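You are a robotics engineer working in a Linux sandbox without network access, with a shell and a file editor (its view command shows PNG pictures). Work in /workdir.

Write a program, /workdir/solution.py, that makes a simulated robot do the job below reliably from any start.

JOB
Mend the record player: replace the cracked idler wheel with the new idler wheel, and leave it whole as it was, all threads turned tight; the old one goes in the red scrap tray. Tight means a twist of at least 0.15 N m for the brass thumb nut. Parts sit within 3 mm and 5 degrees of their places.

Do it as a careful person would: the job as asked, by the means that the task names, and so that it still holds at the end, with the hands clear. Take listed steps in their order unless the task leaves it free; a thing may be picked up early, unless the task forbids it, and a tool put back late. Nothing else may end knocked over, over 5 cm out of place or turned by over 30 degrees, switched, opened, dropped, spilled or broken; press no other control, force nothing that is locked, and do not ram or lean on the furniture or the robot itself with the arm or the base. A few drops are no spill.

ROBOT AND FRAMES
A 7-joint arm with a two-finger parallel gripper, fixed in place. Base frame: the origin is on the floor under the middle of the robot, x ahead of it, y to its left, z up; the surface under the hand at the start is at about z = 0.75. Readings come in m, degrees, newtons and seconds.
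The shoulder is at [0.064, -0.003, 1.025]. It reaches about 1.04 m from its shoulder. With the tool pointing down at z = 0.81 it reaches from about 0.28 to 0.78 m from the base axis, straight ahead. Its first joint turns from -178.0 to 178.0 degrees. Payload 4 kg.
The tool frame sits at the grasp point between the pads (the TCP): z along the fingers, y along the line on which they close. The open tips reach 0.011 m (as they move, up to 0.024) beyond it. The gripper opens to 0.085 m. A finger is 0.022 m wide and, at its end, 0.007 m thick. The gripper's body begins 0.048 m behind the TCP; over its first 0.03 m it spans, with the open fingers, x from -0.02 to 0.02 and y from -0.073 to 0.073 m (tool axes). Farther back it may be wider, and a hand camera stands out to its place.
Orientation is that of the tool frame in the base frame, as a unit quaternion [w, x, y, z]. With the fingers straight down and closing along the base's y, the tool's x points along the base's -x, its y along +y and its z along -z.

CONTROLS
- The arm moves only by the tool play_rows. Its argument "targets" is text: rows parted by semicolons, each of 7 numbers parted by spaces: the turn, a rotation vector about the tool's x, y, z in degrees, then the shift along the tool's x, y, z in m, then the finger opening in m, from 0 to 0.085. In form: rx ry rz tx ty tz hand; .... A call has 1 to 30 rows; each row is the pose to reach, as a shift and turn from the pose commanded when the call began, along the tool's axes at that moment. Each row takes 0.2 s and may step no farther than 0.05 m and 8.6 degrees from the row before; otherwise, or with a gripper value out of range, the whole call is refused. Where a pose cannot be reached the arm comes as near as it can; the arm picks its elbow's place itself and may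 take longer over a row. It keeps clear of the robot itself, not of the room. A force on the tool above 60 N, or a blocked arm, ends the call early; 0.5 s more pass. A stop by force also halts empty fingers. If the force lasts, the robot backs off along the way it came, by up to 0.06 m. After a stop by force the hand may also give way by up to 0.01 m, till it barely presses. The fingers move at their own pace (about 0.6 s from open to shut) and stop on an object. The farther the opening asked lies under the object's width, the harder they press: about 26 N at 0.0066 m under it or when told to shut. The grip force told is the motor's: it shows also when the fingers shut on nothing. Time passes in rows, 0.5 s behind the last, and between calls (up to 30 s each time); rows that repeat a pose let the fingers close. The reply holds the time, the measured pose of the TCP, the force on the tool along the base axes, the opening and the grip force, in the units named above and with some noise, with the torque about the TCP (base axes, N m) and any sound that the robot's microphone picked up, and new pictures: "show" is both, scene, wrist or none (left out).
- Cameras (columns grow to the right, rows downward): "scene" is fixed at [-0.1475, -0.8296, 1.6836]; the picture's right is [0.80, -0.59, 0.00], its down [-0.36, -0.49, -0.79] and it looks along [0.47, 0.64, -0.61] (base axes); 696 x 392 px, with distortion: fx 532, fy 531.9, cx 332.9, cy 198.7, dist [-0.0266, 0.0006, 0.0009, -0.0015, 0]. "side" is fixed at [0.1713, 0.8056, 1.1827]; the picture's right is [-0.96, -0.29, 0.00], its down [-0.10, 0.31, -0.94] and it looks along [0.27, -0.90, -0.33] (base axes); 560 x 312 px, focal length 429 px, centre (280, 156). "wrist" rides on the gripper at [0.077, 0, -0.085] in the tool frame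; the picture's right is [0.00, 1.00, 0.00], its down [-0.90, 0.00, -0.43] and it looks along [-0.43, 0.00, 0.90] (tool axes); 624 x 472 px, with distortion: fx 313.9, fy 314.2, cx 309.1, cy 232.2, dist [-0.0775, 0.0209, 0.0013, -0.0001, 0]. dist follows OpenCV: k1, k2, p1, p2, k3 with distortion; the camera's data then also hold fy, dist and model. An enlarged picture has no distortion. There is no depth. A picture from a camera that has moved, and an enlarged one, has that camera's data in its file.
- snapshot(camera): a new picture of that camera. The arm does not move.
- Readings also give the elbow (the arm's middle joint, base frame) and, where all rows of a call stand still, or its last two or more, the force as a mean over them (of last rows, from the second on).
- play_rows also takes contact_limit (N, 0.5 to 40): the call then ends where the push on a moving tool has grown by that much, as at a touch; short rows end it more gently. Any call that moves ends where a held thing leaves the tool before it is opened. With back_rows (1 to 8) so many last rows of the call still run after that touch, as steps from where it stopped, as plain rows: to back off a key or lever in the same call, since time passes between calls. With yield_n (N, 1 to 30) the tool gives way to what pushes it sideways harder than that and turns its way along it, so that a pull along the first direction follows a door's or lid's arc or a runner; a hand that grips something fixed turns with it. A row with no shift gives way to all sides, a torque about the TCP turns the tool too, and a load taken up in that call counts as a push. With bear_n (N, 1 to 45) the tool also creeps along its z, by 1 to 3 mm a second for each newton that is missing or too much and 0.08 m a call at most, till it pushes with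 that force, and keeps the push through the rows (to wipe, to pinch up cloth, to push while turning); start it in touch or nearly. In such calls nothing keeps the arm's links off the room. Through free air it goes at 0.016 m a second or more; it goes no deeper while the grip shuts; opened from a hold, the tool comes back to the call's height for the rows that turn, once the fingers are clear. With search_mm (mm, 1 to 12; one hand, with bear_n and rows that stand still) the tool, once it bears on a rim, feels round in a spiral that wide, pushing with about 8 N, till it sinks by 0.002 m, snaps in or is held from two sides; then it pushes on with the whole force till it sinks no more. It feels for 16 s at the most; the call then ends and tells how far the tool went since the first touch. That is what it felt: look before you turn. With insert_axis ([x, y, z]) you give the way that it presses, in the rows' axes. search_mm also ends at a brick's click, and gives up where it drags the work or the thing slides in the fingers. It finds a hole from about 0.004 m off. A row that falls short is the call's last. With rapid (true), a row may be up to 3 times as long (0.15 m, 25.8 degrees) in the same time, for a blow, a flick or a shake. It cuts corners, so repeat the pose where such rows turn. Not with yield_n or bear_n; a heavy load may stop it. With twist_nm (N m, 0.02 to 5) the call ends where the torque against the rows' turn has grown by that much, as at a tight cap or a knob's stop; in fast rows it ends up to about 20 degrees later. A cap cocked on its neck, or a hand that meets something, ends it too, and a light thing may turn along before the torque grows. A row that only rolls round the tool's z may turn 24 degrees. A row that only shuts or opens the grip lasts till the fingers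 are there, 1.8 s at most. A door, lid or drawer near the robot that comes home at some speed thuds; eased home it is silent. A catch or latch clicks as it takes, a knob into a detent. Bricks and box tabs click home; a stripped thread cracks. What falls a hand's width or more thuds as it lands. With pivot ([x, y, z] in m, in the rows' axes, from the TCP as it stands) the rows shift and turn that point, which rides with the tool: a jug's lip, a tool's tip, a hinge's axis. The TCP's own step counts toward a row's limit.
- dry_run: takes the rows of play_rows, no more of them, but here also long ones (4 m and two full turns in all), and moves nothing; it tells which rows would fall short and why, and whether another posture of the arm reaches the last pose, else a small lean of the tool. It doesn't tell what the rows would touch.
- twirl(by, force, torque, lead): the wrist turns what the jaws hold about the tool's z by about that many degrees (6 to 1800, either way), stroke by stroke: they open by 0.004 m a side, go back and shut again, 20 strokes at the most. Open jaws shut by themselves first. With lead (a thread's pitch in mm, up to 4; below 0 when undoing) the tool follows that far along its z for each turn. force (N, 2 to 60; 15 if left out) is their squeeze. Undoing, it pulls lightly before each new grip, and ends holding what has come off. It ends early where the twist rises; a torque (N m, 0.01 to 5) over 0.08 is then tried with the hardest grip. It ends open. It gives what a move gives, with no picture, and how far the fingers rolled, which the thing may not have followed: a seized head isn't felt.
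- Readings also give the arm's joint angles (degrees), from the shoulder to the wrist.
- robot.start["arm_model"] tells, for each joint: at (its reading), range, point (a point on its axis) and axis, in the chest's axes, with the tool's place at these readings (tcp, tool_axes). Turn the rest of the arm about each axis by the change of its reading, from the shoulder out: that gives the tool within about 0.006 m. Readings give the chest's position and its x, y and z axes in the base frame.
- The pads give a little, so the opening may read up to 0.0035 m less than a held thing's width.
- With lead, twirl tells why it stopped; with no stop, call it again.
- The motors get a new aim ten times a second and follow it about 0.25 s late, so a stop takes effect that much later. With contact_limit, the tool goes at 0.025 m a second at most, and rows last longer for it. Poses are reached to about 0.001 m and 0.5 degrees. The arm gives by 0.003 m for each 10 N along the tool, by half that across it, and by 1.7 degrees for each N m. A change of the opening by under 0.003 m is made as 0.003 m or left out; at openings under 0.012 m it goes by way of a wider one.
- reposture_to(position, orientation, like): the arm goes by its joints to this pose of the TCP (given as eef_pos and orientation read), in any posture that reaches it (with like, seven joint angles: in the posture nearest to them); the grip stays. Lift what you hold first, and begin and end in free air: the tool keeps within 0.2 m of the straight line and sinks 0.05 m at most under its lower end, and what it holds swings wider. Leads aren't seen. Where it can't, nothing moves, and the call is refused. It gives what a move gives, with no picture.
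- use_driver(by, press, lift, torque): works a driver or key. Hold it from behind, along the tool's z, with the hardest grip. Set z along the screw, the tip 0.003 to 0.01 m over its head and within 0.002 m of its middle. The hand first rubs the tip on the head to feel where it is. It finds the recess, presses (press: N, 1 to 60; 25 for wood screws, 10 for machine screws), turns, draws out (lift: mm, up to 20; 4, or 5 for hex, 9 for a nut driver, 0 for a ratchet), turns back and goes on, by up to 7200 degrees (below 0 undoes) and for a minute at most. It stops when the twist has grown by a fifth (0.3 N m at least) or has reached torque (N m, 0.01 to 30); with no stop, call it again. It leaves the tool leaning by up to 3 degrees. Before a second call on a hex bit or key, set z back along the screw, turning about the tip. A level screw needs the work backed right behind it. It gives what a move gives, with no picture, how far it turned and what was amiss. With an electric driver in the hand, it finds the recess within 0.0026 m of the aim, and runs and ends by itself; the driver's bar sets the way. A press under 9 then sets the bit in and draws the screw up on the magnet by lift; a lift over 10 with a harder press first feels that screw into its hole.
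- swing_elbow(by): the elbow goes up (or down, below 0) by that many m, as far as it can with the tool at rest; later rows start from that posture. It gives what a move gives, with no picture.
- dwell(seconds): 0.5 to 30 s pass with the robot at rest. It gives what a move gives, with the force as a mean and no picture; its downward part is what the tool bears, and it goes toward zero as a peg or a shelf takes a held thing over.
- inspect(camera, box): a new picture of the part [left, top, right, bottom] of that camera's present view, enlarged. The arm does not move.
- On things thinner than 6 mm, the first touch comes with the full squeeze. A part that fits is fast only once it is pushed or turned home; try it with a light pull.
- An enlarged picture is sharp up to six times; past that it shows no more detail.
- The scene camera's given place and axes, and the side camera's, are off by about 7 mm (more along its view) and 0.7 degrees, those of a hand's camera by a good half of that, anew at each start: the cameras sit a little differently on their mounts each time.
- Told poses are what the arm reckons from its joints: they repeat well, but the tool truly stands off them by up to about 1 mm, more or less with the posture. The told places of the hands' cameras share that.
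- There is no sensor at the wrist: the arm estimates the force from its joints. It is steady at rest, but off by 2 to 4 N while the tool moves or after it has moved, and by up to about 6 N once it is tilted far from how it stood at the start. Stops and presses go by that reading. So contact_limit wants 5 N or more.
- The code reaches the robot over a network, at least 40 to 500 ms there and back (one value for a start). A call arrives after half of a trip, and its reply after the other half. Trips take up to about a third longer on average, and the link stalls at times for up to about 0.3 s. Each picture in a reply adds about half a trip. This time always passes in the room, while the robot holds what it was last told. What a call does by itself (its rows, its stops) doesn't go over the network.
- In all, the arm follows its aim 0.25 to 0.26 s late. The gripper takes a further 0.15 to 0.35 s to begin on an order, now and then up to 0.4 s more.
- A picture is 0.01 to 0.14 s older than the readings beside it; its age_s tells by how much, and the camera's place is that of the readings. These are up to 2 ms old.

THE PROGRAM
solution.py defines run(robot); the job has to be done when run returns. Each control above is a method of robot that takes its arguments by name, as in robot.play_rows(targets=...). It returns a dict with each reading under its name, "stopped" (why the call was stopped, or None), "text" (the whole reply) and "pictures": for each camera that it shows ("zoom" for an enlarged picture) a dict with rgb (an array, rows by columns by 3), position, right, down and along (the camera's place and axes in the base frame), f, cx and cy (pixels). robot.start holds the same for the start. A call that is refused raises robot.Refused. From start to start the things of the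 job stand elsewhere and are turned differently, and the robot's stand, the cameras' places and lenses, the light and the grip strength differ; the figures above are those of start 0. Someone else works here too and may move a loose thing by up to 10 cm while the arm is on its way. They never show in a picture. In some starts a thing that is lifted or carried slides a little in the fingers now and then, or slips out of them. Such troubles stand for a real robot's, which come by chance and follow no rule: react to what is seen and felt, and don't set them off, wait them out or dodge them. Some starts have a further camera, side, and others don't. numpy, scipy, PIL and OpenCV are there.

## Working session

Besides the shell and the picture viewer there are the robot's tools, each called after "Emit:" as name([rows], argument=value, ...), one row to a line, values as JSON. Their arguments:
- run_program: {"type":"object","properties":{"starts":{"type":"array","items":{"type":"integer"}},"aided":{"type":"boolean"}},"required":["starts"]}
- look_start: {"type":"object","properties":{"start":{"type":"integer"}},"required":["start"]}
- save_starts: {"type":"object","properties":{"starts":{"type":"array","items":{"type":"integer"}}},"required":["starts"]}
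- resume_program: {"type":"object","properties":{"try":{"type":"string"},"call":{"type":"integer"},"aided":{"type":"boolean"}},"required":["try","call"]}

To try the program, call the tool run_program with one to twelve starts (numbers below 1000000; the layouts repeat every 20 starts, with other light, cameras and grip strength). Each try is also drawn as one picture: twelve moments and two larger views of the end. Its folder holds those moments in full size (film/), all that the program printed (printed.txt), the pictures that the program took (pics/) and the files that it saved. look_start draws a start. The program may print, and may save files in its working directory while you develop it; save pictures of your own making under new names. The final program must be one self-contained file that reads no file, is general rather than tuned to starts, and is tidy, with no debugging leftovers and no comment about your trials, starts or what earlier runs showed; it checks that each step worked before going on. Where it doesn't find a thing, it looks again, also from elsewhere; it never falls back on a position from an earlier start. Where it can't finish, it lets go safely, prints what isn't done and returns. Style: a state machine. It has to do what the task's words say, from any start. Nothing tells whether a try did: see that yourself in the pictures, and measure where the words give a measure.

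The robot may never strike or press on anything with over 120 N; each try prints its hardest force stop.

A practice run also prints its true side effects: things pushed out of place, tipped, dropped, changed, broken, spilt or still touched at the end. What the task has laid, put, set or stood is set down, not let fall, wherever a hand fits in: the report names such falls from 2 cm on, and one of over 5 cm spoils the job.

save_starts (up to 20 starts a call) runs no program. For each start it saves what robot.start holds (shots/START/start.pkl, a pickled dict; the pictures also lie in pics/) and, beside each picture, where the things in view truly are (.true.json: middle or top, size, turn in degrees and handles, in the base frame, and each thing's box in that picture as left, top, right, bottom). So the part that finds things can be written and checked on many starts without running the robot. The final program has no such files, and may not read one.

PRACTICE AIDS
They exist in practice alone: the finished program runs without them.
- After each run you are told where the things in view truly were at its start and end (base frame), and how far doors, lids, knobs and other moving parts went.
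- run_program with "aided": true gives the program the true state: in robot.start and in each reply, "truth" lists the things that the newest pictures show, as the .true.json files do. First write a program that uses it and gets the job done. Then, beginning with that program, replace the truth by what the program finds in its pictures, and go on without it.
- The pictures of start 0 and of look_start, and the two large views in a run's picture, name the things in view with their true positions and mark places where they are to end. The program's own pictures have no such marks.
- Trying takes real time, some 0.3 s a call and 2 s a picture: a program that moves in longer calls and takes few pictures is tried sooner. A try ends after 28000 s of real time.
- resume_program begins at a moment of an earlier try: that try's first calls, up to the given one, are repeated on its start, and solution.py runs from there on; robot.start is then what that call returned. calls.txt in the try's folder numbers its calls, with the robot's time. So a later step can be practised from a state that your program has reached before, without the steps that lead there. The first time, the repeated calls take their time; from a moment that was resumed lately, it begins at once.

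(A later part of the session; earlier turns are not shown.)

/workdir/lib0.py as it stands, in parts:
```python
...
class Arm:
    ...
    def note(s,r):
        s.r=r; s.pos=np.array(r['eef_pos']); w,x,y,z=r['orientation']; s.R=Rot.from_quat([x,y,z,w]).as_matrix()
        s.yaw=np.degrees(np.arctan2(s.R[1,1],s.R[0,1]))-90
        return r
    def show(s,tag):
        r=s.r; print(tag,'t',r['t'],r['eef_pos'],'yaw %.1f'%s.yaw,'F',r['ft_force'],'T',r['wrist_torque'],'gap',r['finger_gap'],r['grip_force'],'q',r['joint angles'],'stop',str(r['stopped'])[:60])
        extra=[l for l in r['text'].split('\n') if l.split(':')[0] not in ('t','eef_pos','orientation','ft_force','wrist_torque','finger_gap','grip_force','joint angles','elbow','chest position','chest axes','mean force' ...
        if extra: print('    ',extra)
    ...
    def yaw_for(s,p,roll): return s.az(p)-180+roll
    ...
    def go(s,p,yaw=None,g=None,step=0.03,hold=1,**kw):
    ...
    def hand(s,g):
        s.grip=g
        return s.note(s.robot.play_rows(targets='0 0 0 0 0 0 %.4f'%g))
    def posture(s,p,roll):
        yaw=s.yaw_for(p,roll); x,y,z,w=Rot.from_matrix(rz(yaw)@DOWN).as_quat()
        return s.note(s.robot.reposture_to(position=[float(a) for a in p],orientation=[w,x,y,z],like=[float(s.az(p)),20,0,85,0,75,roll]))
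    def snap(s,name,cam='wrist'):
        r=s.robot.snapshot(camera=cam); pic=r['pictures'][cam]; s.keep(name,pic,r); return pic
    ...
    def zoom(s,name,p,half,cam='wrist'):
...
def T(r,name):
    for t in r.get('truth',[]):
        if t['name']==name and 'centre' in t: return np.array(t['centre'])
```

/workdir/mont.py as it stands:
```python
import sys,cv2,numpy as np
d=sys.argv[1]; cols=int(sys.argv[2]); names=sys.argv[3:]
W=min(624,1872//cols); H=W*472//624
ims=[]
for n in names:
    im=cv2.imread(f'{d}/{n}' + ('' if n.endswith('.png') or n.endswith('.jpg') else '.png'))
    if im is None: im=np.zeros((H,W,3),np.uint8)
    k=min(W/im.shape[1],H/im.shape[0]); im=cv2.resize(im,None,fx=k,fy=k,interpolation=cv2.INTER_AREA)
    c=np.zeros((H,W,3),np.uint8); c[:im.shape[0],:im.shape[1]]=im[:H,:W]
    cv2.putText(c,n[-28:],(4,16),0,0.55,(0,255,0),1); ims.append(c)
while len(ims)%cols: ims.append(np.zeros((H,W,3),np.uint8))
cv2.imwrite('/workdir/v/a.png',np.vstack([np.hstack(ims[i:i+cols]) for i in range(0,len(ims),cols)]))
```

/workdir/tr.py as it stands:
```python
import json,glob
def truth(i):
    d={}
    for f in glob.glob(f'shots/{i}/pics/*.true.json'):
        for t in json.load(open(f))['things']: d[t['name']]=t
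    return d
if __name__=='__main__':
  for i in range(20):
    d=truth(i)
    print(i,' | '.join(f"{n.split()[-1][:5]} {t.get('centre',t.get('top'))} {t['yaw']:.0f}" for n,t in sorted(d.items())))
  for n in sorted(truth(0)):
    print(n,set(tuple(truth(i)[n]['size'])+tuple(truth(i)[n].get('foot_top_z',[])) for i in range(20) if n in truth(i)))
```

```bash
cd /workdir; cat > e7.py <<'E'
import time
def tr(robot,name):
    return [(t['centre'],t['yaw'],t['tilt']) for t in robot.snapshot(camera='wrist')['truth'] if name in t['name']]
def run(robot):
    a=Arm(robot); nut=T(robot.start,'brass thumb nut'); sp=list(nut[:2]); t0=time.time()
    a.posture([nut[0],nut[1],1.08],0); a.snap('top')
    for k,(roll,z) in enumerate([(-80,0.93),(80,0.93),(0,1.0),(0,0.93)]):
        a.go(sp+[z],a.yaw_for(nut,roll)); a.snap(f'v{k}'); a.zoom(f'z{k}',nut,0.03)
    a.go(sp+[0.91],g=0.04); a.go(sp+[0.8935],contact_limit=6); a.hand(0.0); a.show('grip'); print(tr(robot,'nut'))
    for k in range(3):
        a.note(robot.twirl(by=-1800,force=25,lead=-1.0)); a.show('twirl'); print(time.time()-t0)
        if a.r['stopped']: break
    print(tr(robot,'nut'))
    a.grip=0.0
    a.go(a.pos+[0,0,0.015],contact_limit=8); a.go(sp+[a.pos[2]],a.yaw_for(nut,0)); a.zoom('held',a.pos-[0,0,0.02],0.03); print(tr(robot,'nut'))
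    a.go(sp+[0.89],contact_limit=5); a.show('touch'); print(tr(robot,'nut'))
    for k in range(4):
        a.note(robot.twirl(by=1800,force=15,lead=1.0,torque=0.25)); a.show('twirl'); print(a.r['stopped'],tr(robot,'nut'),time.time()-t0)
        if a.r['stopped']: break
    a.zoom('end',nut,0.03)
E
cat lib0.py e7.py > solution.py
```

```text
(no output)
```

Emit:
run_program(starts=[1,3,6], aided=true)

```text
start 1: the program ran to its end; ended at 419 s after 36 calls; force stops 0; side effects: none; picture: runs/010_start1/film.png
truly, at the start (base frame, m): portable record player middle [0.388, -0.086, 0.815], turned -96.0 degrees; new idler wheel middle [0.583, 0.24, 0.771], turned 173.0 degrees; record platter middle [0.398, -0.042, 0.846], turned -96.0 degrees; brass thumb nut middle [0.398, -0.042, 0.873], turned -96.0 degrees; red scrap tray top [0.59, -0.27, 0.754], turned -90.0 degrees; red scrap tray middle [0.59, -0.27, 0.764], turned -90.0 degrees; record player leaflet middle [0.76, -0.01, 0.883], turned -90.0 degrees
truly, at the end (base frame, m): portable record player middle [0.388, -0.086, 0.815], turned -96.0 degrees; new idler wheel middle [0.583, 0.24, 0.771], turned 173.0 degrees; record platter middle [0.397, -0.042, 0.846], turned -96.0 degrees; brass thumb nut middle [0.397, -0.042, 0.873], turned 65.0 degrees; red scrap tray top [0.59, -0.27, 0.754], turned -90.0 degrees; red scrap tray middle [0.59, -0.27, 0.764], turned -90.0 degrees; record player leaflet middle [0.76, -0.01, 0.883], turned -90.0 degrees; spares board middle [0.583, 0.24, 0.762], turned -97.0 degrees
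grip t 25.6 [0.3981, -0.0414, 0.8939] yaw -186.7 F [1.0, 1.7, 1.2] T [0.14, 0.24, 0.2] gap 0.0261 32.0 q [-24.2, 18.3, -21.1, 118.2, 8.9, 45.2, -8.8] stop None
[([0.398, -0.042, 0.873], -96.0, 0)]
twirl t 88.3 [0.3979, -0.0412, 0.8964] yaw 52.8 F [0.3, -1.0, 0.9] T [0.11, 0.18, -0.09] gap 0.0387 0.0 q [-58.3, 56.5, -94.6, 117.7, 58.6, 78.7, 175.2] stop None
     ['fingers rolled: -780.0', 'strokes: 5']
138.68707418441772
twirl t 158.6 [0.3982, -0.0411, 0.8992] yaw 52.5 F [0.7, -0.5, 1.7] T [0.15, 0.09, 0.03] gap 0.0387 0.0 q [-58.2, 56.5, -94.9, 117.0, 58.1, 79.5, 175.2] stop None
     ['fingers rolled: -720.0', 'strokes: 5']
230.55274200439453
twirl t 227.1 [0.3974, -0.0416, 0.9062] yaw 52.3 F [1.5, -2.5, -1.0] T [0.39, 0.13, 0.15] gap 0.0261 32.0 q [-57.7, 60.1, -99.6, 116.6, 59.7, 84.9, 172.2] stop it has come off its thread and is still held
     ['fingers rolled: -720.0', 'strokes: 5']
322.45120000839233
[([0.397, -0.042, 0.884], -38.0, 0)]
[([0.398, -0.042, 0.899], 83.0, 1)]
touch t 238.0 [0.3983, -0.0413, 0.9012] yaw -186.8 F [0.4, -0.9, 3.2] T [0.18, -0.01, 0.16] gap 0.0261 32.3 q [-41.9, 22.0, -45.0, 117.2, 20.8, 48.6, -21.8] stop stopped in row 2: the force on the tool changed by as much a
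[([0.397, -0.042, 0.879], 83.0, 0)]
twirl t 300.3 [0.3984, -0.0415, 0.8997] yaw 12.7 F [1.5, -0.4, -0.1] T [0.15, 0.32, 0.07] gap 0.0387 0.1 q [16.9, 16.7, 30.8, 119.8, -12.8, 45.9, -145.6] stop None
     ['fingers rolled: 880.0', 'strokes: 6']
None [([0.397, -0.042, 0.877], -77.0, 0)] 413.62629199028015
twirl t 363.6 [0.3979, -0.0419, 0.8993] yaw -67.6 F [1.2, 0.3, 0.0] T [0.01, 0.12, 0.0] gap 0.0387 0.1 q [48.9, 53.9, 100.8, 120.7, -54.3, 80.0, -175.4] stop None
     ['fingers rolled: 800.0', 'strokes: 5']
None [([0.397, -0.042, 0.874], -154.0, 0)] 521.5454485416412
twirl t 418.2 [0.3982, -0.0411, 0.8991] yaw 20.9 F [2.4, -0.4, 0.6] T [0.08, 0.45, 0.09] gap 0.0393 0.1 q [47.1, 31.7, 77.6, 120.9, -38.1, 57.2, -108.1] stop the twist at the wrist rose to the torque asked for
     ['fingers rolled: 501.0', 'strokes: 5']
the twist at the wrist rose to the torque asked for [([0.397, -0.042, 0.873], 65.0, 0)] 624.0684535503387

start 3: the program ran to its end; ended at 429 s after 36 calls; force stops 0; side effects: none; picture: runs/010_start3/film.png
truly, at the start (base frame, m): portable record player middle [0.377, 0.442, 0.815], turned -41.0 degrees; new idler wheel middle [0.286, 0.717, 0.771], turned -134.0 degrees; record platter middle [0.347, 0.476, 0.846], turned -41.0 degrees; brass thumb nut middle [0.347, 0.476, 0.873], turned -41.0 degrees; red scrap tray top [0.618, 0.296, 0.754], turned -52.0 degrees
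truly, at the end (base frame, m): portable record player middle [0.377, 0.442, 0.815], turned -41.0 degrees; new idler wheel middle [0.286, 0.717, 0.771], turned -134.0 degrees; record platter middle [0.347, 0.476, 0.846], turned -41.0 degrees; brass thumb nut middle [0.347, 0.476, 0.873], turned 115.0 degrees; red scrap tray top [0.618, 0.296, 0.754], turned -52.0 degrees; spares board middle [0.286, 0.717, 0.762], turned -44.0 degrees; record player leaflet middle [0.597, 0.625, 0.883], turned -47.0 degrees; red scrap tray middle [0.618, 0.296, 0.764], turned -52.0 degrees
grip t 24.8 [0.3468, 0.4762, 0.8944] yaw -121.0 F [-0.2, -0.3, 0.6] T [0.12, 0.18, 0.03] gap 0.0256 45.0 q [62.6, 40.6, 7.1, 76.0, -5.3, 63.7, 4.1] stop None
[([0.347, 0.476, 0.873], -41.0, 0)]
twirl t 93.8 [0.3465, 0.476, 0.8961] yaw 68.8 F [-1.5, 0.1, -0.7] T [0.03, -0.22, 0.0] gap 0.0379 0.1 q [34.5, 50.1, -50.3, 75.0, 38.8, 71.9, 162.8] stop None
     ['fingers rolled: -731.0', 'strokes: 6']
161.58679819107056
twirl t 163.8 [0.3467, 0.4757, 0.8985] yaw 68.9 F [-0.1, 0.9, 0.9] T [-0.07, 0.07, -0.03] gap 0.0379 0.0 q [32.5, 51.4, -54.3, 75.0, 41.1, 72.9, 161.7] stop None
     ['fingers rolled: -720.0', 'strokes: 5']
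268.336062669754
twirl t 231.9 [0.347, 0.4757, 0.9057] yaw 68.2 F [1.0, 0.2, -0.7] T [-0.04, 0.15, -0.13] gap 0.0252 44.8 q [32.4, 51.5, -55.2, 73.8, 41.0, 74.8, 161.4] stop it has come off its thread and is still held
     ['fingers rolled: -720.0', 'strokes: 5']
350.8380584716797
[([0.347, 0.475, 0.884], -37.0, 0)]
[([0.347, 0.476, 0.899], 134.0, 1)]
touch t 242.8 [0.3466, 0.4762, 0.901] yaw -121.2 F [1.0, -0.6, 0.5] T [0.09, 0.24, 0.09] gap 0.0252 44.4 q [53.4, 40.9, -10.3, 75.0, 7.7, 64.7, -5.6] stop stopped in row 2: the force on the tool changed by as much a
[([0.347, 0.476, 0.879], 134.0, 0)]
twirl t 305.8 [0.3471, 0.4763, 0.898] yaw 48.2 F [1.6, 0.1, -1.5] T [-0.02, 0.25, 0.04] gap 0.0379 0.1 q [76.4, 42.9, 33.4, 76.8, -24.6, 67.2, -172.5] stop None
     ['fingers rolled: 910.0', 'strokes: 6']
None [([0.347, 0.476, 0.876], -57.0, 0)] 464.76812291145325
twirl t 365.6 [0.3464, 0.4761, 0.8963] yaw 47.6 F [0.5, -1.3, 0.4] T [0.36, 0.07, 0.06] gap 0.0379 0.0 q [76.6, 42.6, 33.0, 77.4, -23.9, 66.3, -173.5] stop None
     ['fingers rolled: 720.0', 'strokes: 5']
None [([0.347, 0.476, 0.874], -57.0, 0)] 569.2935342788696
twirl t 427.9 [0.3466, 0.4758, 0.8951] yaw -138.9 F [0.0, -0.4, 0.9] T [0.18, 0.12, 0.05] gap 0.0379 0.1 q [52.7, 41.0, -10.8, 76.0, 7.4, 63.3, -23.1] stop the twist at the wrist rose to the torque asked for
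     ['fingers rolled: 541.0', 'strokes: 6']
the twist at the wrist rose to the torque asked for [([0.347, 0.476, 0.873], 115.0, 0)] 695.0281894207001

start 6: the program ran to its end; ended at 415 s after 36 calls; force stops 0; side effects: none; picture: runs/010_start6/film.png
truly, at the start (base frame, m): portable record player middle [0.368, 0.339, 0.815], turned -45.0 degrees; new idler wheel middle [0.302, 0.674, 0.771], turned -130.0 degrees; record platter middle [0.34, 0.374, 0.846], turned -45.0 degrees; brass thumb nut middle [0.34, 0.374, 0.873], turned -45.0 degrees; red scrap tray top [0.682, 0.254, 0.754], turned -34.0 degrees
truly, at the end (base frame, m): portable record player middle [0.368, 0.339, 0.815], turned -45.0 degrees; new idler wheel middle [0.302, 0.674, 0.771], turned -130.0 degrees; record platter middle [0.34, 0.374, 0.846], turned -45.0 degrees; brass thumb nut middle [0.34, 0.374, 0.873], turned 111.0 degrees; red scrap tray top [0.682, 0.254, 0.754], turned -34.0 degrees; spares board middle [0.302, 0.674, 0.762], turned -40.0 degrees; record player leaflet middle [0.599, 0.62, 0.883], turned -45.0 degrees; red scrap tray middle [0.682, 0.254, 0.764], turned -34.0 degrees
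grip t 26.4 [0.34, 0.3741, 0.894] yaw -126.6 F [0.0, -0.7, 0.8] T [0.19, 0.2, 0.02] gap 0.0257 30.2 q [56.4, 30.2, 5.2, 95.8, -3.5, 54.0, 3.6] stop None
[([0.34, 0.374, 0.873], -45.0, 0)]
twirl t 88.0 [0.3399, 0.3738, 0.8966] yaw 83.0 F [1.4, -0.7, -1.2] T [0.19, 0.31, 0.08] gap 0.0382 0.0 q [17.0, 47.6, -65.1, 93.6, 45.8, 69.8, 170.7] stop None
     ['fingers rolled: -750.0', 'strokes: 5']
143.00195860862732
twirl t 157.9 [0.3397, 0.3752, 0.8978] yaw 82.9 F [0.0, 0.4, -0.7] T [0.0, 0.14, 0.01] gap 0.0382 0.1 q [17.0, 47.5, -65.5, 93.8, 46.4, 69.7, 169.9] stop None
     ['fingers rolled: -720.0', 'strokes: 5']
248.75384044647217
twirl t 225.2 [0.3398, 0.3747, 0.9048] yaw 83.0 F [1.5, 0.5, -1.8] T [-0.01, 0.36, -0.05] gap 0.0254 31.0 q [16.3, 47.2, -66.4, 93.5, 45.8, 70.4, 170.6] stop it has come off its thread and is still held
     ['fingers rolled: -720.0', 'strokes: 5']
345.7603771686554
[([0.34, 0.375, 0.884], -22.0, 0)]
[([0.341, 0.375, 0.899], 128.0, 1)]
touch t 236.0 [0.3395, 0.3742, 0.9] yaw -126.4 F [1.6, 0.3, 0.4] T [0.15, 0.28, 0.16] gap 0.0254 30.4 q [42.8, 31.0, -15.5, 94.8, 9.5, 55.5, -7.9] stop stopped in row 1: the force on the tool changed by as much a
[([0.34, 0.374, 0.879], 128.0, 0)]
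twirl t 300.8 [0.3403, 0.3744, 0.8973] yaw 23.4 F [-0.6, 0.6, -0.6] T [-0.03, 0.1, 0.19] gap 0.0382 0.1 q [88.6, 39.8, 58.8, 97.3, -38.1, 64.5, -175.1] stop None
     ['fingers rolled: 930.0', 'strokes: 6']
None [([0.34, 0.374, 0.876], -81.0, 0)] 460.4187660217285
twirl t 360.6 [0.3396, 0.3741, 0.8964] yaw 23.5 F [2.3, 0.6, -1.0] T [-0.12, 0.49, -0.02] gap 0.0382 0.1 q [88.8, 40.1, 58.8, 97.1, -37.9, 64.8, -175.3] stop None
     ['fingers rolled: 720.0', 'strokes: 5']
None [([0.34, 0.374, 0.874], -81.0, 0)] 567.709954738617
twirl t 414.5 [0.3396, 0.3737, 0.8947] yaw -263.8 F [1.3, 0.1, -1.2] T [0.0, 0.19, 0.04] gap 0.0382 0.1 q [75.3, 32.5, 33.9, 97.1, -21.3, 56.4, -117.5] stop the twist at the wrist rose to the torque asked for
     ['fingers rolled: 502.0', 'strokes: 5']
the twist at the wrist rose to the torque asked for [([0.34, 0.374, 0.873], 111.0, 0)] 680.1839144229889
```

```bash
cd /workdir; python3 mont.py runs 4 010_start1/top 010_start1/v0 010_start1/z0 010_start1/z3 010_start3/top 010_start3/v1 010_start3/z1 010_start3/z2 010_start6/top 010_start6/v3 010_start6/z3 010_start6/end
```

```text
(no output)
```

View /workdir/v/a.png

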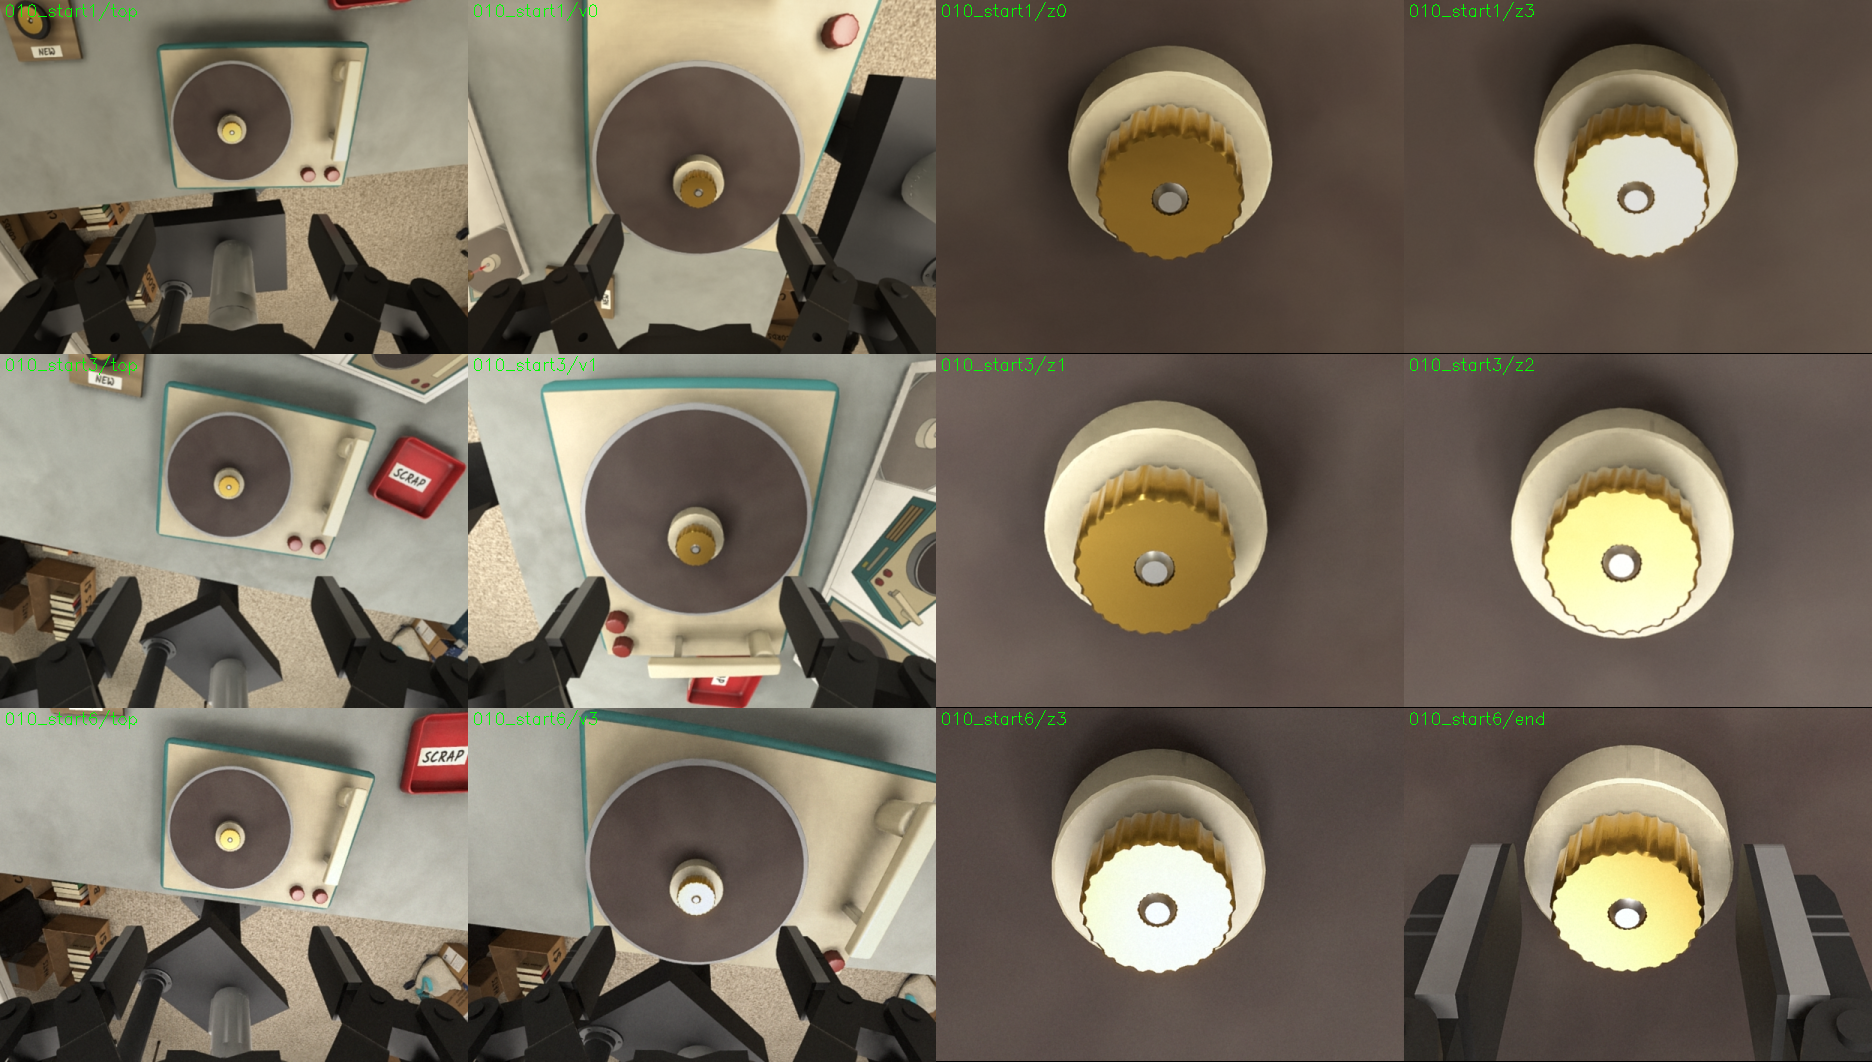

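```bash
cd /workdir; cat > vis0.py <<'E'
import numpy as np, cv2, pickle
from scipy.optimize import least_squares
from scipy.spatial.transform import Rotation as Rot
UP=np.array([0,0,1.])
class View:
    def __init__(s,pic,fix=np.zeros(6)):
        s.rgb=pic['rgb'].astype(np.float32)
        u,_,vt=np.linalg.svd(np.array([pic['right'],pic['down'],pic['along']],float).T)
        s.R0=u@vt; s.p0=np.array(pic['position'],float)
        s.K=np.array([[pic['f'],0,pic['cx']],[0,pic.get('fy',pic['f']),pic['cy']],[0,0,1.]]); s.dist=np.array(pic.get('dist',[0]*5),float)
        s.set(fix)
    def set(s,fix):
        s.p=s.p0+s.R0@fix[:3]; s.R=s.R0@Rot.from_rotvec(fix[3:]).as_matrix()
    def project(s,P):
        q=(np.asarray(P)-s.p)@s.R; z=np.maximum(q[...,2],1e-3); x,y=q[...,0]/z,q[...,1]/z
        k1,k2,p1,p2,k3=s.dist; r2=np.minimum(x*x+y*y,4); g=1+r2*(k1+r2*(k2+r2*k3))
        return np.stack([s.K[0,0]*(x*g+2*p1*x*y+p2*(r2+2*x*x))+s.K[0,2],s.K[1,1]*(y*g+2*p2*x*y+p1*(r2+2*y*y))+s.K[1,2]],-1)
    def sample(s,P):
        uv=s.project(P).astype(np.float32)
        return cv2.remap(s.rgb,uv[...,0],uv[...,1],cv2.INTER_LINEAR,borderValue=(np.nan,)*3)
    def sight(s,P):
        q=(P-s.p)@s.R; return q/q[...,2:]
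def edges(v,c,r,hi,lo,pol,band,n=120,K=41):
    a=np.linspace(0,2*np.pi,n,endpoint=False); out=np.stack([np.cos(a),np.sin(a),0*a],1)
    h=np.where(out@(v.p-c)>r,lo,hi); base=c+r*out+h[:,None]*UP; t=np.linspace(-band,band,K)
    prof=v.sample(base[:,None]+t[None,:,None]*out[:,None]); ok=np.isfinite(prof).all((1,2)); prof=np.nan_to_num(prof)
    d=np.gradient(cv2.GaussianBlur(prof,(0,1),1.2),axis=1)
    g=np.linalg.norm(d,axis=2) if pol==0 else -pol*d.sum(2)/3**.5
    k=g[:,1:-1].argmax(1)+1; i=np.arange(n); l,m,rr=g[i,k-1],g[i,k],g[i,k+1]
    off=np.clip(0.5*(l-rr)/np.minimum(l-2*m+rr,-1e-6),-.5,.5); tt=t[k]+off*(t[1]-t[0])
    ok&=(m>0.3)&(m>=l)&(m>=rr)
    return v.sight(base+tt[:,None]*out)[ok],(out@(v.p-c)>r)[ok]
def resid(v,sight,c,r,h):
    d=sight@v.R.T; t=(c[2]+h-v.p[2])/d[:,2]; q=v.p+t[:,None]*d-c
    return np.hypot(q[:,0],q[:,1])-r
def load(f): return pickle.load(open(f+'.pkl','rb'))
E
cat > cal.py <<'E'
from vis0 import *
import sys
from tr import truth
for st,run in ((1,'010_start1'),(3,'010_start3'),(6,'010_start6')):
    c0=np.array(truth(st)['brass thumb nut']['centre']); c0[2]=0.867
    V=[View(load(f'runs/{run}/v{k}')['pic']) for k in range(4)]; Z=[View(load(f'runs/{run}/z{k}')['pic']) for k in range(4)]
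    x=np.r_[np.zeros(6),c0[:2],0.082,-0.014,-0.015,0.0185,-0.014, 0.002,0.013]
    for band in (0.006,0.003,0.0012,0.0008):
        c=np.r_[x[6:8],0.867]; E=[]
        for v in V+Z: v.set(x[:6])
        for v in V: E.append((v,0)+edges(v,c,x[8],x[9],x[10],-1,max(band,0.0015)))
        for v in Z:
            E.append((v,1)+edges(v,c,x[11],-0.0005,x[12],1,band))
            if band<0.002: E.append((v,2)+edges(v,c,x[13],x[14],x[14],1,0.0005,40))
        def f(x):
            c=np.r_[x[6:8],0.867]; o=[]
            for v,kind,s,fa in E:
                v.set(x[:6])
                r,hi,lo=[(x[8],x[9],x[10]),(x[11],-0.0005,x[12]),(x[13],x[14],x[14])][kind]
                o.append(resid(v,s,c,r,np.where(fa,lo,hi)))
            return np.concatenate(o+[x[:3]*0.01,x[3:6]*0.005,(x[13:]-[.002,.013])*0.01])*1000
        s=least_squares(f,x,loss='cauchy',f_scale=0.15 if band<0.002 else 0.5,x_scale=0.001); x=s.x
    print(st,'fix mm',np.round(x[:3]*1000,2),'deg',np.round(np.degrees(x[3:6]),2),'c-truth',np.round((x[6:8]-c0[:2])*1000,2),'geom',np.round(x[8:]*1000,2),'med',np.median(abs(s.fun)).round(3))
    c=np.r_[x[6:8],0.867]
    for v,kind,sg,fa in E:
        if kind==2: continue
        r,hi,lo=[(x[8],x[9],x[10]),(x[11],-0.0005,x[12])][kind]
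        t=least_squares(lambda d:1000*resid(v,sg,c+d/1000,r,np.where(fa,lo,hi)),np.zeros(3),loss='cauchy',f_scale=0.1)
        print('  ',kind,np.round(t.x,2),end='')
    print()
E
python3 cal.py
```

```text
1 fix mm [-2.32 -0.65 -7.89] deg [-0.03  0.72 -1.13] c-truth [-1.03  0.02] geom [ 81.01 -13.99 -23.45  18.98 -13.47   2.03  13.04] med 0.063
   0 [ 0.14 -0.02  0.26]   0 [-0.05  0.02 -0.26]   0 [ 0.02  0.16 -0.19]   0 [-0.02  0.12  0.07]   1 [-0.02 -0.07  0.13]   1 [-0.   -0.09 -0.27]   1 [ 0.01 -0.14  0.17]   1 [-0.01  0.   -0.03]
3 fix mm [-0.31 -2.32  6.72] deg [ 0.15  1.   -1.69] c-truth [ 1.43 -0.97] geom [ 8.066000e+01 -1.390000e+01 -1.896355e+04  1.889000e+01 -1.333000e+01
  2.020000e+00  1.299000e+01] med 0.085
   0 [-0.07  0.21 -0.13]   0 [-0.08 -0.04  0.05]   0 [ 0.06  0.1  -0.08]   0 [-0.09  0.1   0.04]   1 [-0.14 -0.   -0.21]   1 [ 0.01 -0.    0.01]   1 [ 0.24 -0.07  0.38]   1 [0.07 0.11 0.06]
6 fix mm [11.25 -1.7   1.08] deg [-0.42 -2.91  6.  ] c-truth [-1.15 -0.49] geom [ 80.31 -13.59 -30.62  18.81 -13.31   2.01  12.84] med 0.06
   0 [0.07 0.18 0.08]   0 [0.02 0.02 0.12]   0 [-0.01  0.15  0.03]   0 [ 0.01 -0.03 -0.1 ]   1 [-0.02 -0.03 -0.05]   1 [-0.04  0.05  0.02]   1 [0.08 0.01 0.22]   1 [-0.1  -0.14 -0.25]
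```

```bash
cd /workdir; cat > cal2.py <<'E'
from vis0 import *
np.set_printoptions(suppress=True,linewidth=200)
V=[View(load(f'runs/004_start0/{k}')['pic']) for k in ('top','v0','v1','v2','at')]
x=np.r_[np.zeros(6),0.399,0.032]
RG=[(0.081,-0.014,-0.014,-1),(0.019,-0.0008,-0.014,1)]
for band in (0.006,0.003,0.0015,0.0015):
    c=np.r_[x[6:8],0.867]; E=[]
    for v in V:
        v.set(x[:6])
        for g in RG: E.append((v,g)+edges(v,c,*g,band))
    def f(x):
        c=np.r_[x[6:8],0.867]; o=[]
        for v,g,s,fa in E:
            v.set(x[:6]); o.append(resid(v,s,c,g[0],np.where(fa,g[2],g[1])))
        return np.concatenate(o+[x[:3]*0.3,x[3:6]*0.15])*1000
    s=least_squares(f,x,loss='cauchy',f_scale=0.2,x_scale=0.001); x=s.x
fix=x[:6]; print(np.round(fix[:3]*1000,2),np.degrees(fix[3:]).round(2),x[6:],np.median(abs(s.fun)))
np.save('fix0.npy',fix)
def meas(name,files,c,r,hi,lo,pol,band=0.002,free='xyzr'):
    V=[View(load('runs/'+k)['pic'],fix) for k in files]
    x=np.r_[c,r,lo]*1.0; x0=x.copy()
    for b in (band,band/2,0.0005):
        E=[(v,)+edges(v,x[:3],x[3],0,x[4],pol,b) for v in V]
        w=np.array([0 if k in free else 1e3 for k in 'xyzrl'])+0.001
        f=lambda x:1000*np.concatenate([resid(v,s,x[:3],x[3],np.where(fa,x[4],0)) for v,s,fa in E]+[(x-x0)*w])
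        s=least_squares(f,x,loss='cauchy',f_scale=0.1,x_scale=0.001); x=s.x
    print(name,np.round(x*1000,2),'med',np.median(abs(s.fun)).round(3))
I=[f'006_start0/inz{k}' for k in (1,2,3)]
meas('old inner',I,[0.352,0.003,0.835],0.017,0,0,0)
meas('old outer',I,[0.352,0.003,0.835],0.025,0,-0.009,-1,free='xyzrl')
meas('cap top',I,[0.352,0.003,0.847],0.008,0,0,1,0.001)
meas('cap sil',I,[0.352,0.003,0.847],0.008,0,-0.012,0,0.001,free='xyzrl')
meas('motor top',I,[0.375,-0.017,0.836],0.0025,0,0,0,0.003)
meas('motor base',I,[0.375,-0.018,0.821],0.011,0,0,-1,0.004)
meas('collar',[f'006_start0/in{k}' for k in (0,1,2,3)],[0.399,0.0325,0.829],0.011,0,-0.008,-1,0.003,free='xyzrl')
meas('post top',['007_start0/'+k for k in ('capup','old','oldg','post')],[0.352,0.003,0.8445],0.0018,0,0,1,0.001)
meas('post base',['007_start0/post','008_start0/newp'],[0.352,0.003,0.826],0.007,0,0,1,0.002)
meas('old bore',['007_start0/'+k for k in ('capup','old','oldg')],[0.352,0.003,0.835],0.0043,0,0,-1,0.001)
N=['007_start0/new','008_start0/newg']
meas('new inner',N,[0.59,0.29,0.776],0.017,0,0,1)
meas('new outer',N,[0.59,0.29,0.776],0.025,0,-0.009,-1,free='xyzrl')
meas('new bore',N,[0.59,0.29,0.776],0.0043,0,0,-1,0.001)
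meas('nut',['005_start0/nutdownz'],[0.36,0.25,0.762],0.013,0,-0.012,0,free='xyrl')
meas('nut bore',['005_start0/nutdownz'],[0.36,0.25,0.762],0.003,0,0,-1,free='xyr')
meas('hub bore',['005_start0/hub'],[0.399,0.0325,0.867],0.004,0,0,-1,0.001,free='xyr')
v=View(load('runs/006_start0/in0')['pic'],fix)
g=np.mgrid[-160:160:.5,-140:230:.5]/1000; a=np.radians(-97); ex=np.array([np.cos(a),np.sin(a),0]); ey=np.array([-np.sin(a),np.cos(a),0])
im=v.sample(np.array([0.399,0.0325,0.820])+g[1][...,None]*ex-g[0][...,None]*ey); im=np.nan_to_num(im).astype(np.uint8).copy()
for k in range(-140,230,20): cv2.line(im,((k+140)*2,0),((k+140)*2,640),(0,0,255) if k==0 else (90,90,90),1); cv2.putText(im,str(k),((k+140)*2,12),0,.35,(255,0,0))
for k in range(-160,160,20): cv2.line(im,(0,(160-k)*2),(740,(160-k)*2),(0,0,255) if k==0 else (90,90,90),1); cv2.putText(im,str(k),(0,(160-k)*2),0,.35,(255,0,0))
cv2.imwrite('v/a.png',im[:,:,::-1])
E
python3 cal2.py
```

```text
[-2.08 -0.69  7.63] [ 0.04 -0.    0.  ] [0.3993656  0.03026198] 0.16206598133637964
old inner [351.88   2.26 833.97  16.8   -0.  ] med 0.25
old outer [352.88   0.61 834.53  24.91  -7.5 ] med 0.121
cap top [352.28   2.94 847.74   8.17  -0.  ] med 0.232
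cap sil [351.43   2.86 848.47   7.73 -14.53] med 0.221
motor top [377.01 -17.52 834.96   2.54  -0.  ] med 0.106
motor base [376.75 -17.56 821.01  11.01  -0.  ] med 0.145
collar [399.4   30.41 827.99  10.95  -8.07] med 0.164
post top [351.88   2.83 844.44   1.92   0.  ] med 0.206
post base [352.2    0.65 824.13   7.12  -0.  ] med 0.059
old bore [353.19   2.19 836.04   4.49  -0.  ] med 0.232
new inner [591.3  287.44 776.14  17.46  -0.  ] med 0.05
new outer [593.27 287.7  780.53  23.63 -11.35] med 0.176
new bore [590.95 290.01 776.75   4.29   0.  ] med 0.226
nut [357.95 250.61 762.    11.71 -24.2 ] med 0.222
nut bore [360.14 247.47 762.     3.25   0.  ] med 0.044
hub bore [398.73  31.53 867.     4.35  -0.  ] med 0.166
```

View /workdir/v/a.png

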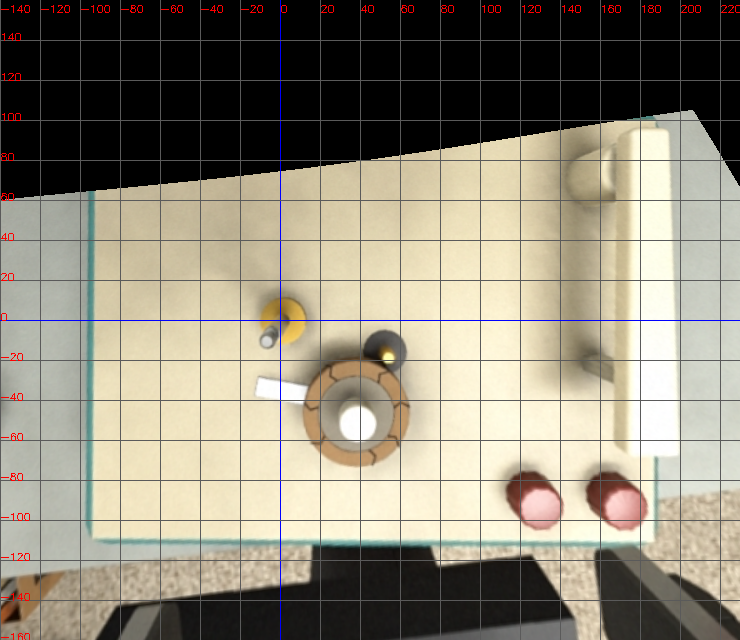

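```bash
cd /workdir; cat >> vis0.py <<'E'
def solve(res,x,x0,sigma,scale,steps=6):
    for _ in range(steps):
        r=res(x); J=np.stack([(res(x+d)-r)/1e-6 for d in np.eye(len(x))*1e-6],1)
        w=1/(1+(r/scale)**2)**2/(0.0005**2)
        x=x-np.linalg.solve(J.T@(w[:,None]*J)+np.diag(sigma**-2.),J.T@(w*r)+(x-x0)/sigma**2)
    return x,res(x)
E
python3 - <<'E'
s=open('/workdir/cal2.py').read()
s=s.replace("return np.concatenate(o+[x[:3]*0.3,x[3:6]*0.15])*1000\n    s=least_squares(f,x,loss='cauchy',f_scale=0.2,x_scale=0.001); x=s.x","return np.concatenate(o)\n    x,r=solve(f,x,np.r_[np.zeros(6),0.399,0.032],np.array([.003]*3+[.006]*3+[.05]*2),band/3); print(np.round(x*1000,2),np.median(abs(r))*1000)")
s=s.replace(",x[6:],np.median(abs(s.fun)))",",x[6:])").replace("(0.006,0.003,0.0015,0.0015)","(0.009,0.006,0.003,0.0015,0.001)")
s=s.replace("""        w=np.array([0 if k in free else 1e3 for k in 'xyzrl'])+0.001
        f=lambda x:1000*np.concatenate([resid(v,s,x[:3],x[3],np.where(fa,x[4],0)) for v,s,fa in E]+[(x-x0)*w])
        s=least_squares(f,x,loss='cauchy',f_scale=0.1,x_scale=0.001); x=s.x
    print(name,np.round(x*1000,2),'med',np.median(abs(s.fun)).round(3))""","""        w=np.array([0.01 if k in free else 1e-6 for k in 'xyzrl'])
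        f=lambda x:np.concatenate([resid(v,s,x[:3],x[3],np.where(fa,x[4],0)) for v,s,fa in E])
        x,rr=solve(f,x,x0,w,b/3)
    print(name,np.round(x*1000,2),'med',np.median(abs(rr*1000)).round(3))""")
open('/workdir/cal2.py','w').write(s)
E
python3 cal2.py
```

```text
[ -2.09  -1.2    7.37  -0.54  -0.19   0.81 399.42  30.28] 0.2520969559962494
[ -2.06  -1.     7.55  -0.18  -0.17  -0.14 399.38  30.27] 0.18408099352768686
[ -2.05  -0.74   7.61   0.57  -0.3    0.68 399.36  30.27] 0.1603708317271021
[ -2.04  -0.67   7.62   0.77  -0.39   0.61 399.36  30.26] 0.1648629350397418
[ -2.05  -0.72   7.61   0.45  -0.33   0.57 399.37  30.25] 0.16414310991103714
[-2.05 -0.72  7.61] [ 0.03 -0.02  0.03] [0.39936752 0.03025431]
old inner [352.52   1.92 834.59  17.05   0.  ] med 0.258
old outer [352.32   1.87 834.04  25.08  -5.71] med 0.241
cap top [352.16   2.98 847.38   8.04   0.  ] med 0.24
cap sil [351.76   2.81 847.27   7.99 -12.18] med 0.251
motor top [377.08 -17.58 834.62   2.68  -0.  ] med 0.164
motor base [376.73 -17.57 821.03  11.    -0.  ] med 0.14
collar [399.42  30.39 827.8   11.    -7.65] med 0.163
post top [351.87   2.84 844.45   1.92   0.  ] med 0.211
post base [351.28   1.32 823.46   7.43  -0.  ] med 0.187
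old bore [352.54   2.51 835.54   4.49   0.  ] med 0.24
new inner [590.99 288.26 776.37  16.71  -0.  ] med 0.192
new outer [591.08 288.98 777.27  24.62  -9.4 ] med 0.246
new bore [590.46 290.03 776.18   4.28   0.  ] med 0.252
nut [359.03 249.42 762.    12.55 -17.24] med 0.242
nut bore [360.15 248.85 762.     2.98   0.  ] med 0.224
hub bore [398.87  31.54 867.     4.24   0.  ] med 0.16
```

```bash
cd /workdir; cat > cal3.py <<'E'
from vis0 import *
np.set_printoptions(suppress=True,linewidth=200)
RG=[(0.081,-0.014,-0.014,-1),(0.019,-0.0008,-0.014,1)]
ims=[]
for k in ('top','v0','v1','v2','at'):
    d=load(f'runs/004_start0/{k}'); v=View(d['pic'])
    out=[]
    for G in ([RG[0]],[RG[1]]):
      x=np.r_[0.399,0.032,0.867]
      for band in (0.012,0.008,0.004,0.002,0.0015):
        E=[(g,)+edges(v,x,*g,band) for g in G]
        f=lambda x:np.concatenate([resid(v,s,x,g[0],np.where(fa,g[2],g[1])) for g,s,fa in E])
        x,r=solve(f,x,x,np.ones(3)*.02,band/2,10)
      out.append((np.round(x*1000,2),round(np.median(abs(r))*1000,3)))
    print(k,d['r']['eef_pos'],d['pic']['position'],out)
E
python3 cal3.py
```

```text
top [0.3987, 0.0318, 1.0505] [0.3919 0.1066 1.1352] [(array([401.17,  32.86, 873.5 ]), np.float64(0.095)), (array([401.78,  28.63, 862.35]), np.float64(0.438))]
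v0 [0.3988, 0.0318, 0.9494] [0.3926 0.1069 1.034 ] [(array([401.37,  32.97, 874.41]), np.float64(0.079)), (array([402.59,  24.71, 860.76]), np.float64(0.439))]
v1 [0.3996, 0.0323, 0.9503] [0.4767 0.0381 1.035 ] [(array([401.82,  28.41, 874.3 ]), np.float64(0.091)), (array([393.22,  27.1 , 860.22]), np.float64(0.425))]
v2 [0.3989, 0.0323, 0.9498] [ 0.4069 -0.0465  1.0341] [(array([397.59,  27.42, 874.21]), np.float64(0.077)), (array([396.65,  35.07, 861.7 ]), np.float64(0.577))]
at [0.399, 0.0318, 0.8937] [0.4766 0.0375 0.9779] [(array([402.11,  28.54, 874.27]), np.float64(0.101)), (array([401.91,  28.52, 873.39]), np.float64(0.127))]
```

```bash
cd /workdir; cat > chk.py <<'E'
from vis0 import *
import glob
np.set_printoptions(suppress=True,linewidth=200,precision=2)
a=np.arctan2(0.4302,0.9027); M=np.array([[0,1,0],[-np.cos(a),0,-np.sin(a)],[-np.sin(a),0,np.cos(a)]]).T
def one(pic,r):
    v=View(pic); w,x,y,z=r['orientation']; R=Rot.from_quat([x,y,z,w]).as_matrix()
    Rt=v.R0@M.T
    d=v.p0-np.array(r['eef_pos'])-Rt@[0.077,0,-0.085]
    return 'base',d*1000,'tool',Rt.T@d*1000,'rot',np.degrees(Rot.from_matrix(R.T@Rt).as_rotvec())
for f in ['004_start0/'+k for k in ('top','v0','v1','v2','at')]+['005_start0/nutdown','006_start0/pldown','007_start0/tray','007_start0/new']+[f'010_start{s}/v{k}' for s in (1,3) for k in range(4)]:
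    d=load('runs/'+f); print(f,*one(d['pic'],d['r']))
for i in range(8):
    s=pickle.load(open(f'shots/{i}/start.pkl','rb')); print(i,*one(s['pictures']['wrist'],s))
E
python3 chk.py
```

```text
004_start0/top base [ 0.49 -1.53 -0.59] tool [-1.57  0.34  0.58] rot [0.01 0.05 0.05]
004_start0/v0 base [ 0.81 -1.85 -0.16] tool [-1.91  0.64  0.16] rot [-0.02  0.06  0.16]
004_start0/v1 base [ 0.2  -1.47 -0.08] tool [0.07 1.48 0.09] rot [-0.03 -0.04  0.02]
004_start0/v2 base [ 0.75 -1.78 -0.37] tool [ 1.84 -0.57  0.36] rot [-0.1  -0.01  0.05]
004_start0/at base [ 0.43 -1.37 -0.36] tool [0.31 1.4  0.35] rot [-0.   -0.1   0.03]
005_start0/nutdown base [ 0.31 -1.59 -0.06] tool [1.42 0.78 0.06] rot [-0.02 -0.03  0.09]
006_start0/pldown base [ 0.43 -1.53 -0.17] tool [-0.89  1.32  0.17] rot [ 0.02 -0.05  0.05]
007_start0/tray base [ 0.37 -1.47  0.04] tool [ 0.83  1.27 -0.03] rot [-0.06 -0.1   0.04]
007_start0/new base [ 0.45 -1.51 -0.57] tool [0.45 1.51 0.57] rot [-0.05 -0.06  0.1 ]
010_start1/v0 base [-1.14 -0.75 -0.29] tool [0.69 1.18 0.29] rot [ 0.04 -0.18  0.02]
010_start1/v1 base [-1.14 -1.03 -0.71] tool [-1.33 -0.79  0.7 ] rot [0.09 0.14 0.08]
010_start1/v2 base [-1.09 -0.97 -0.29] tool [-0.96  1.1   0.29] rot [ 0.07 -0.04 -0.01]
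010_start1/v3 base [-1.3  -0.9  -0.49] tool [-1.18  1.05  0.5 ] rot [0.13 0.08 0.01]
010_start3/v0 base [ 1.28 -1.33 -0.29] tool [1.67 0.78 0.29] rot [ 0.03 -0.02 -0.03]
010_start3/v1 base [ 1.47 -1.1  -0.25] tool [-1.83  0.14  0.26] rot [ 0.04 -0.   -0.04]
010_start3/v2 base [ 1.9  -1.44 -0.11] tool [-0.25  2.37  0.11] rot [-0.04  0.06 -0.06]
010_start3/v3 base [ 1.98 -1.31 -0.25] tool [-0.1   2.37  0.26] rot [-0.02  0.12 -0.02]
0 base [ 0.9  -1.65 -0.  ] tool [-0.9  -1.65 -0.  ] rot [-0.02  0.    0.01]
1 base [-0.94 -1.06 -0.34] tool [ 0.94 -1.06  0.34] rot [-0.08  0.03 -0.02]
2 base [ 1.16  2.06 -0.24] tool [-1.16  2.06  0.24] rot [0.06 0.03 0.02]
3 base [ 1.97 -1.13 -0.43] tool [-1.97 -1.13  0.43] rot [ 0.05  0.02 -0.05]
4 base [-1.39  0.87  0.01] tool [ 1.39  0.87 -0.01] rot [ 0.07 -0.01  0.02]
5 base [-1.23 -1.23 -0.51] tool [ 1.22 -1.23  0.51] rot [0.08 0.08 0.03]
6 base [-1.03 -0.79 -0.04] tool [ 1.03 -0.79  0.04] rot [-0.05 -0.12  0.09]
7 base [-1.11  1.45 -0.5 ] tool [1.11 1.45 0.5 ] rot [ 0.02  0.08 -0.1 ]
```

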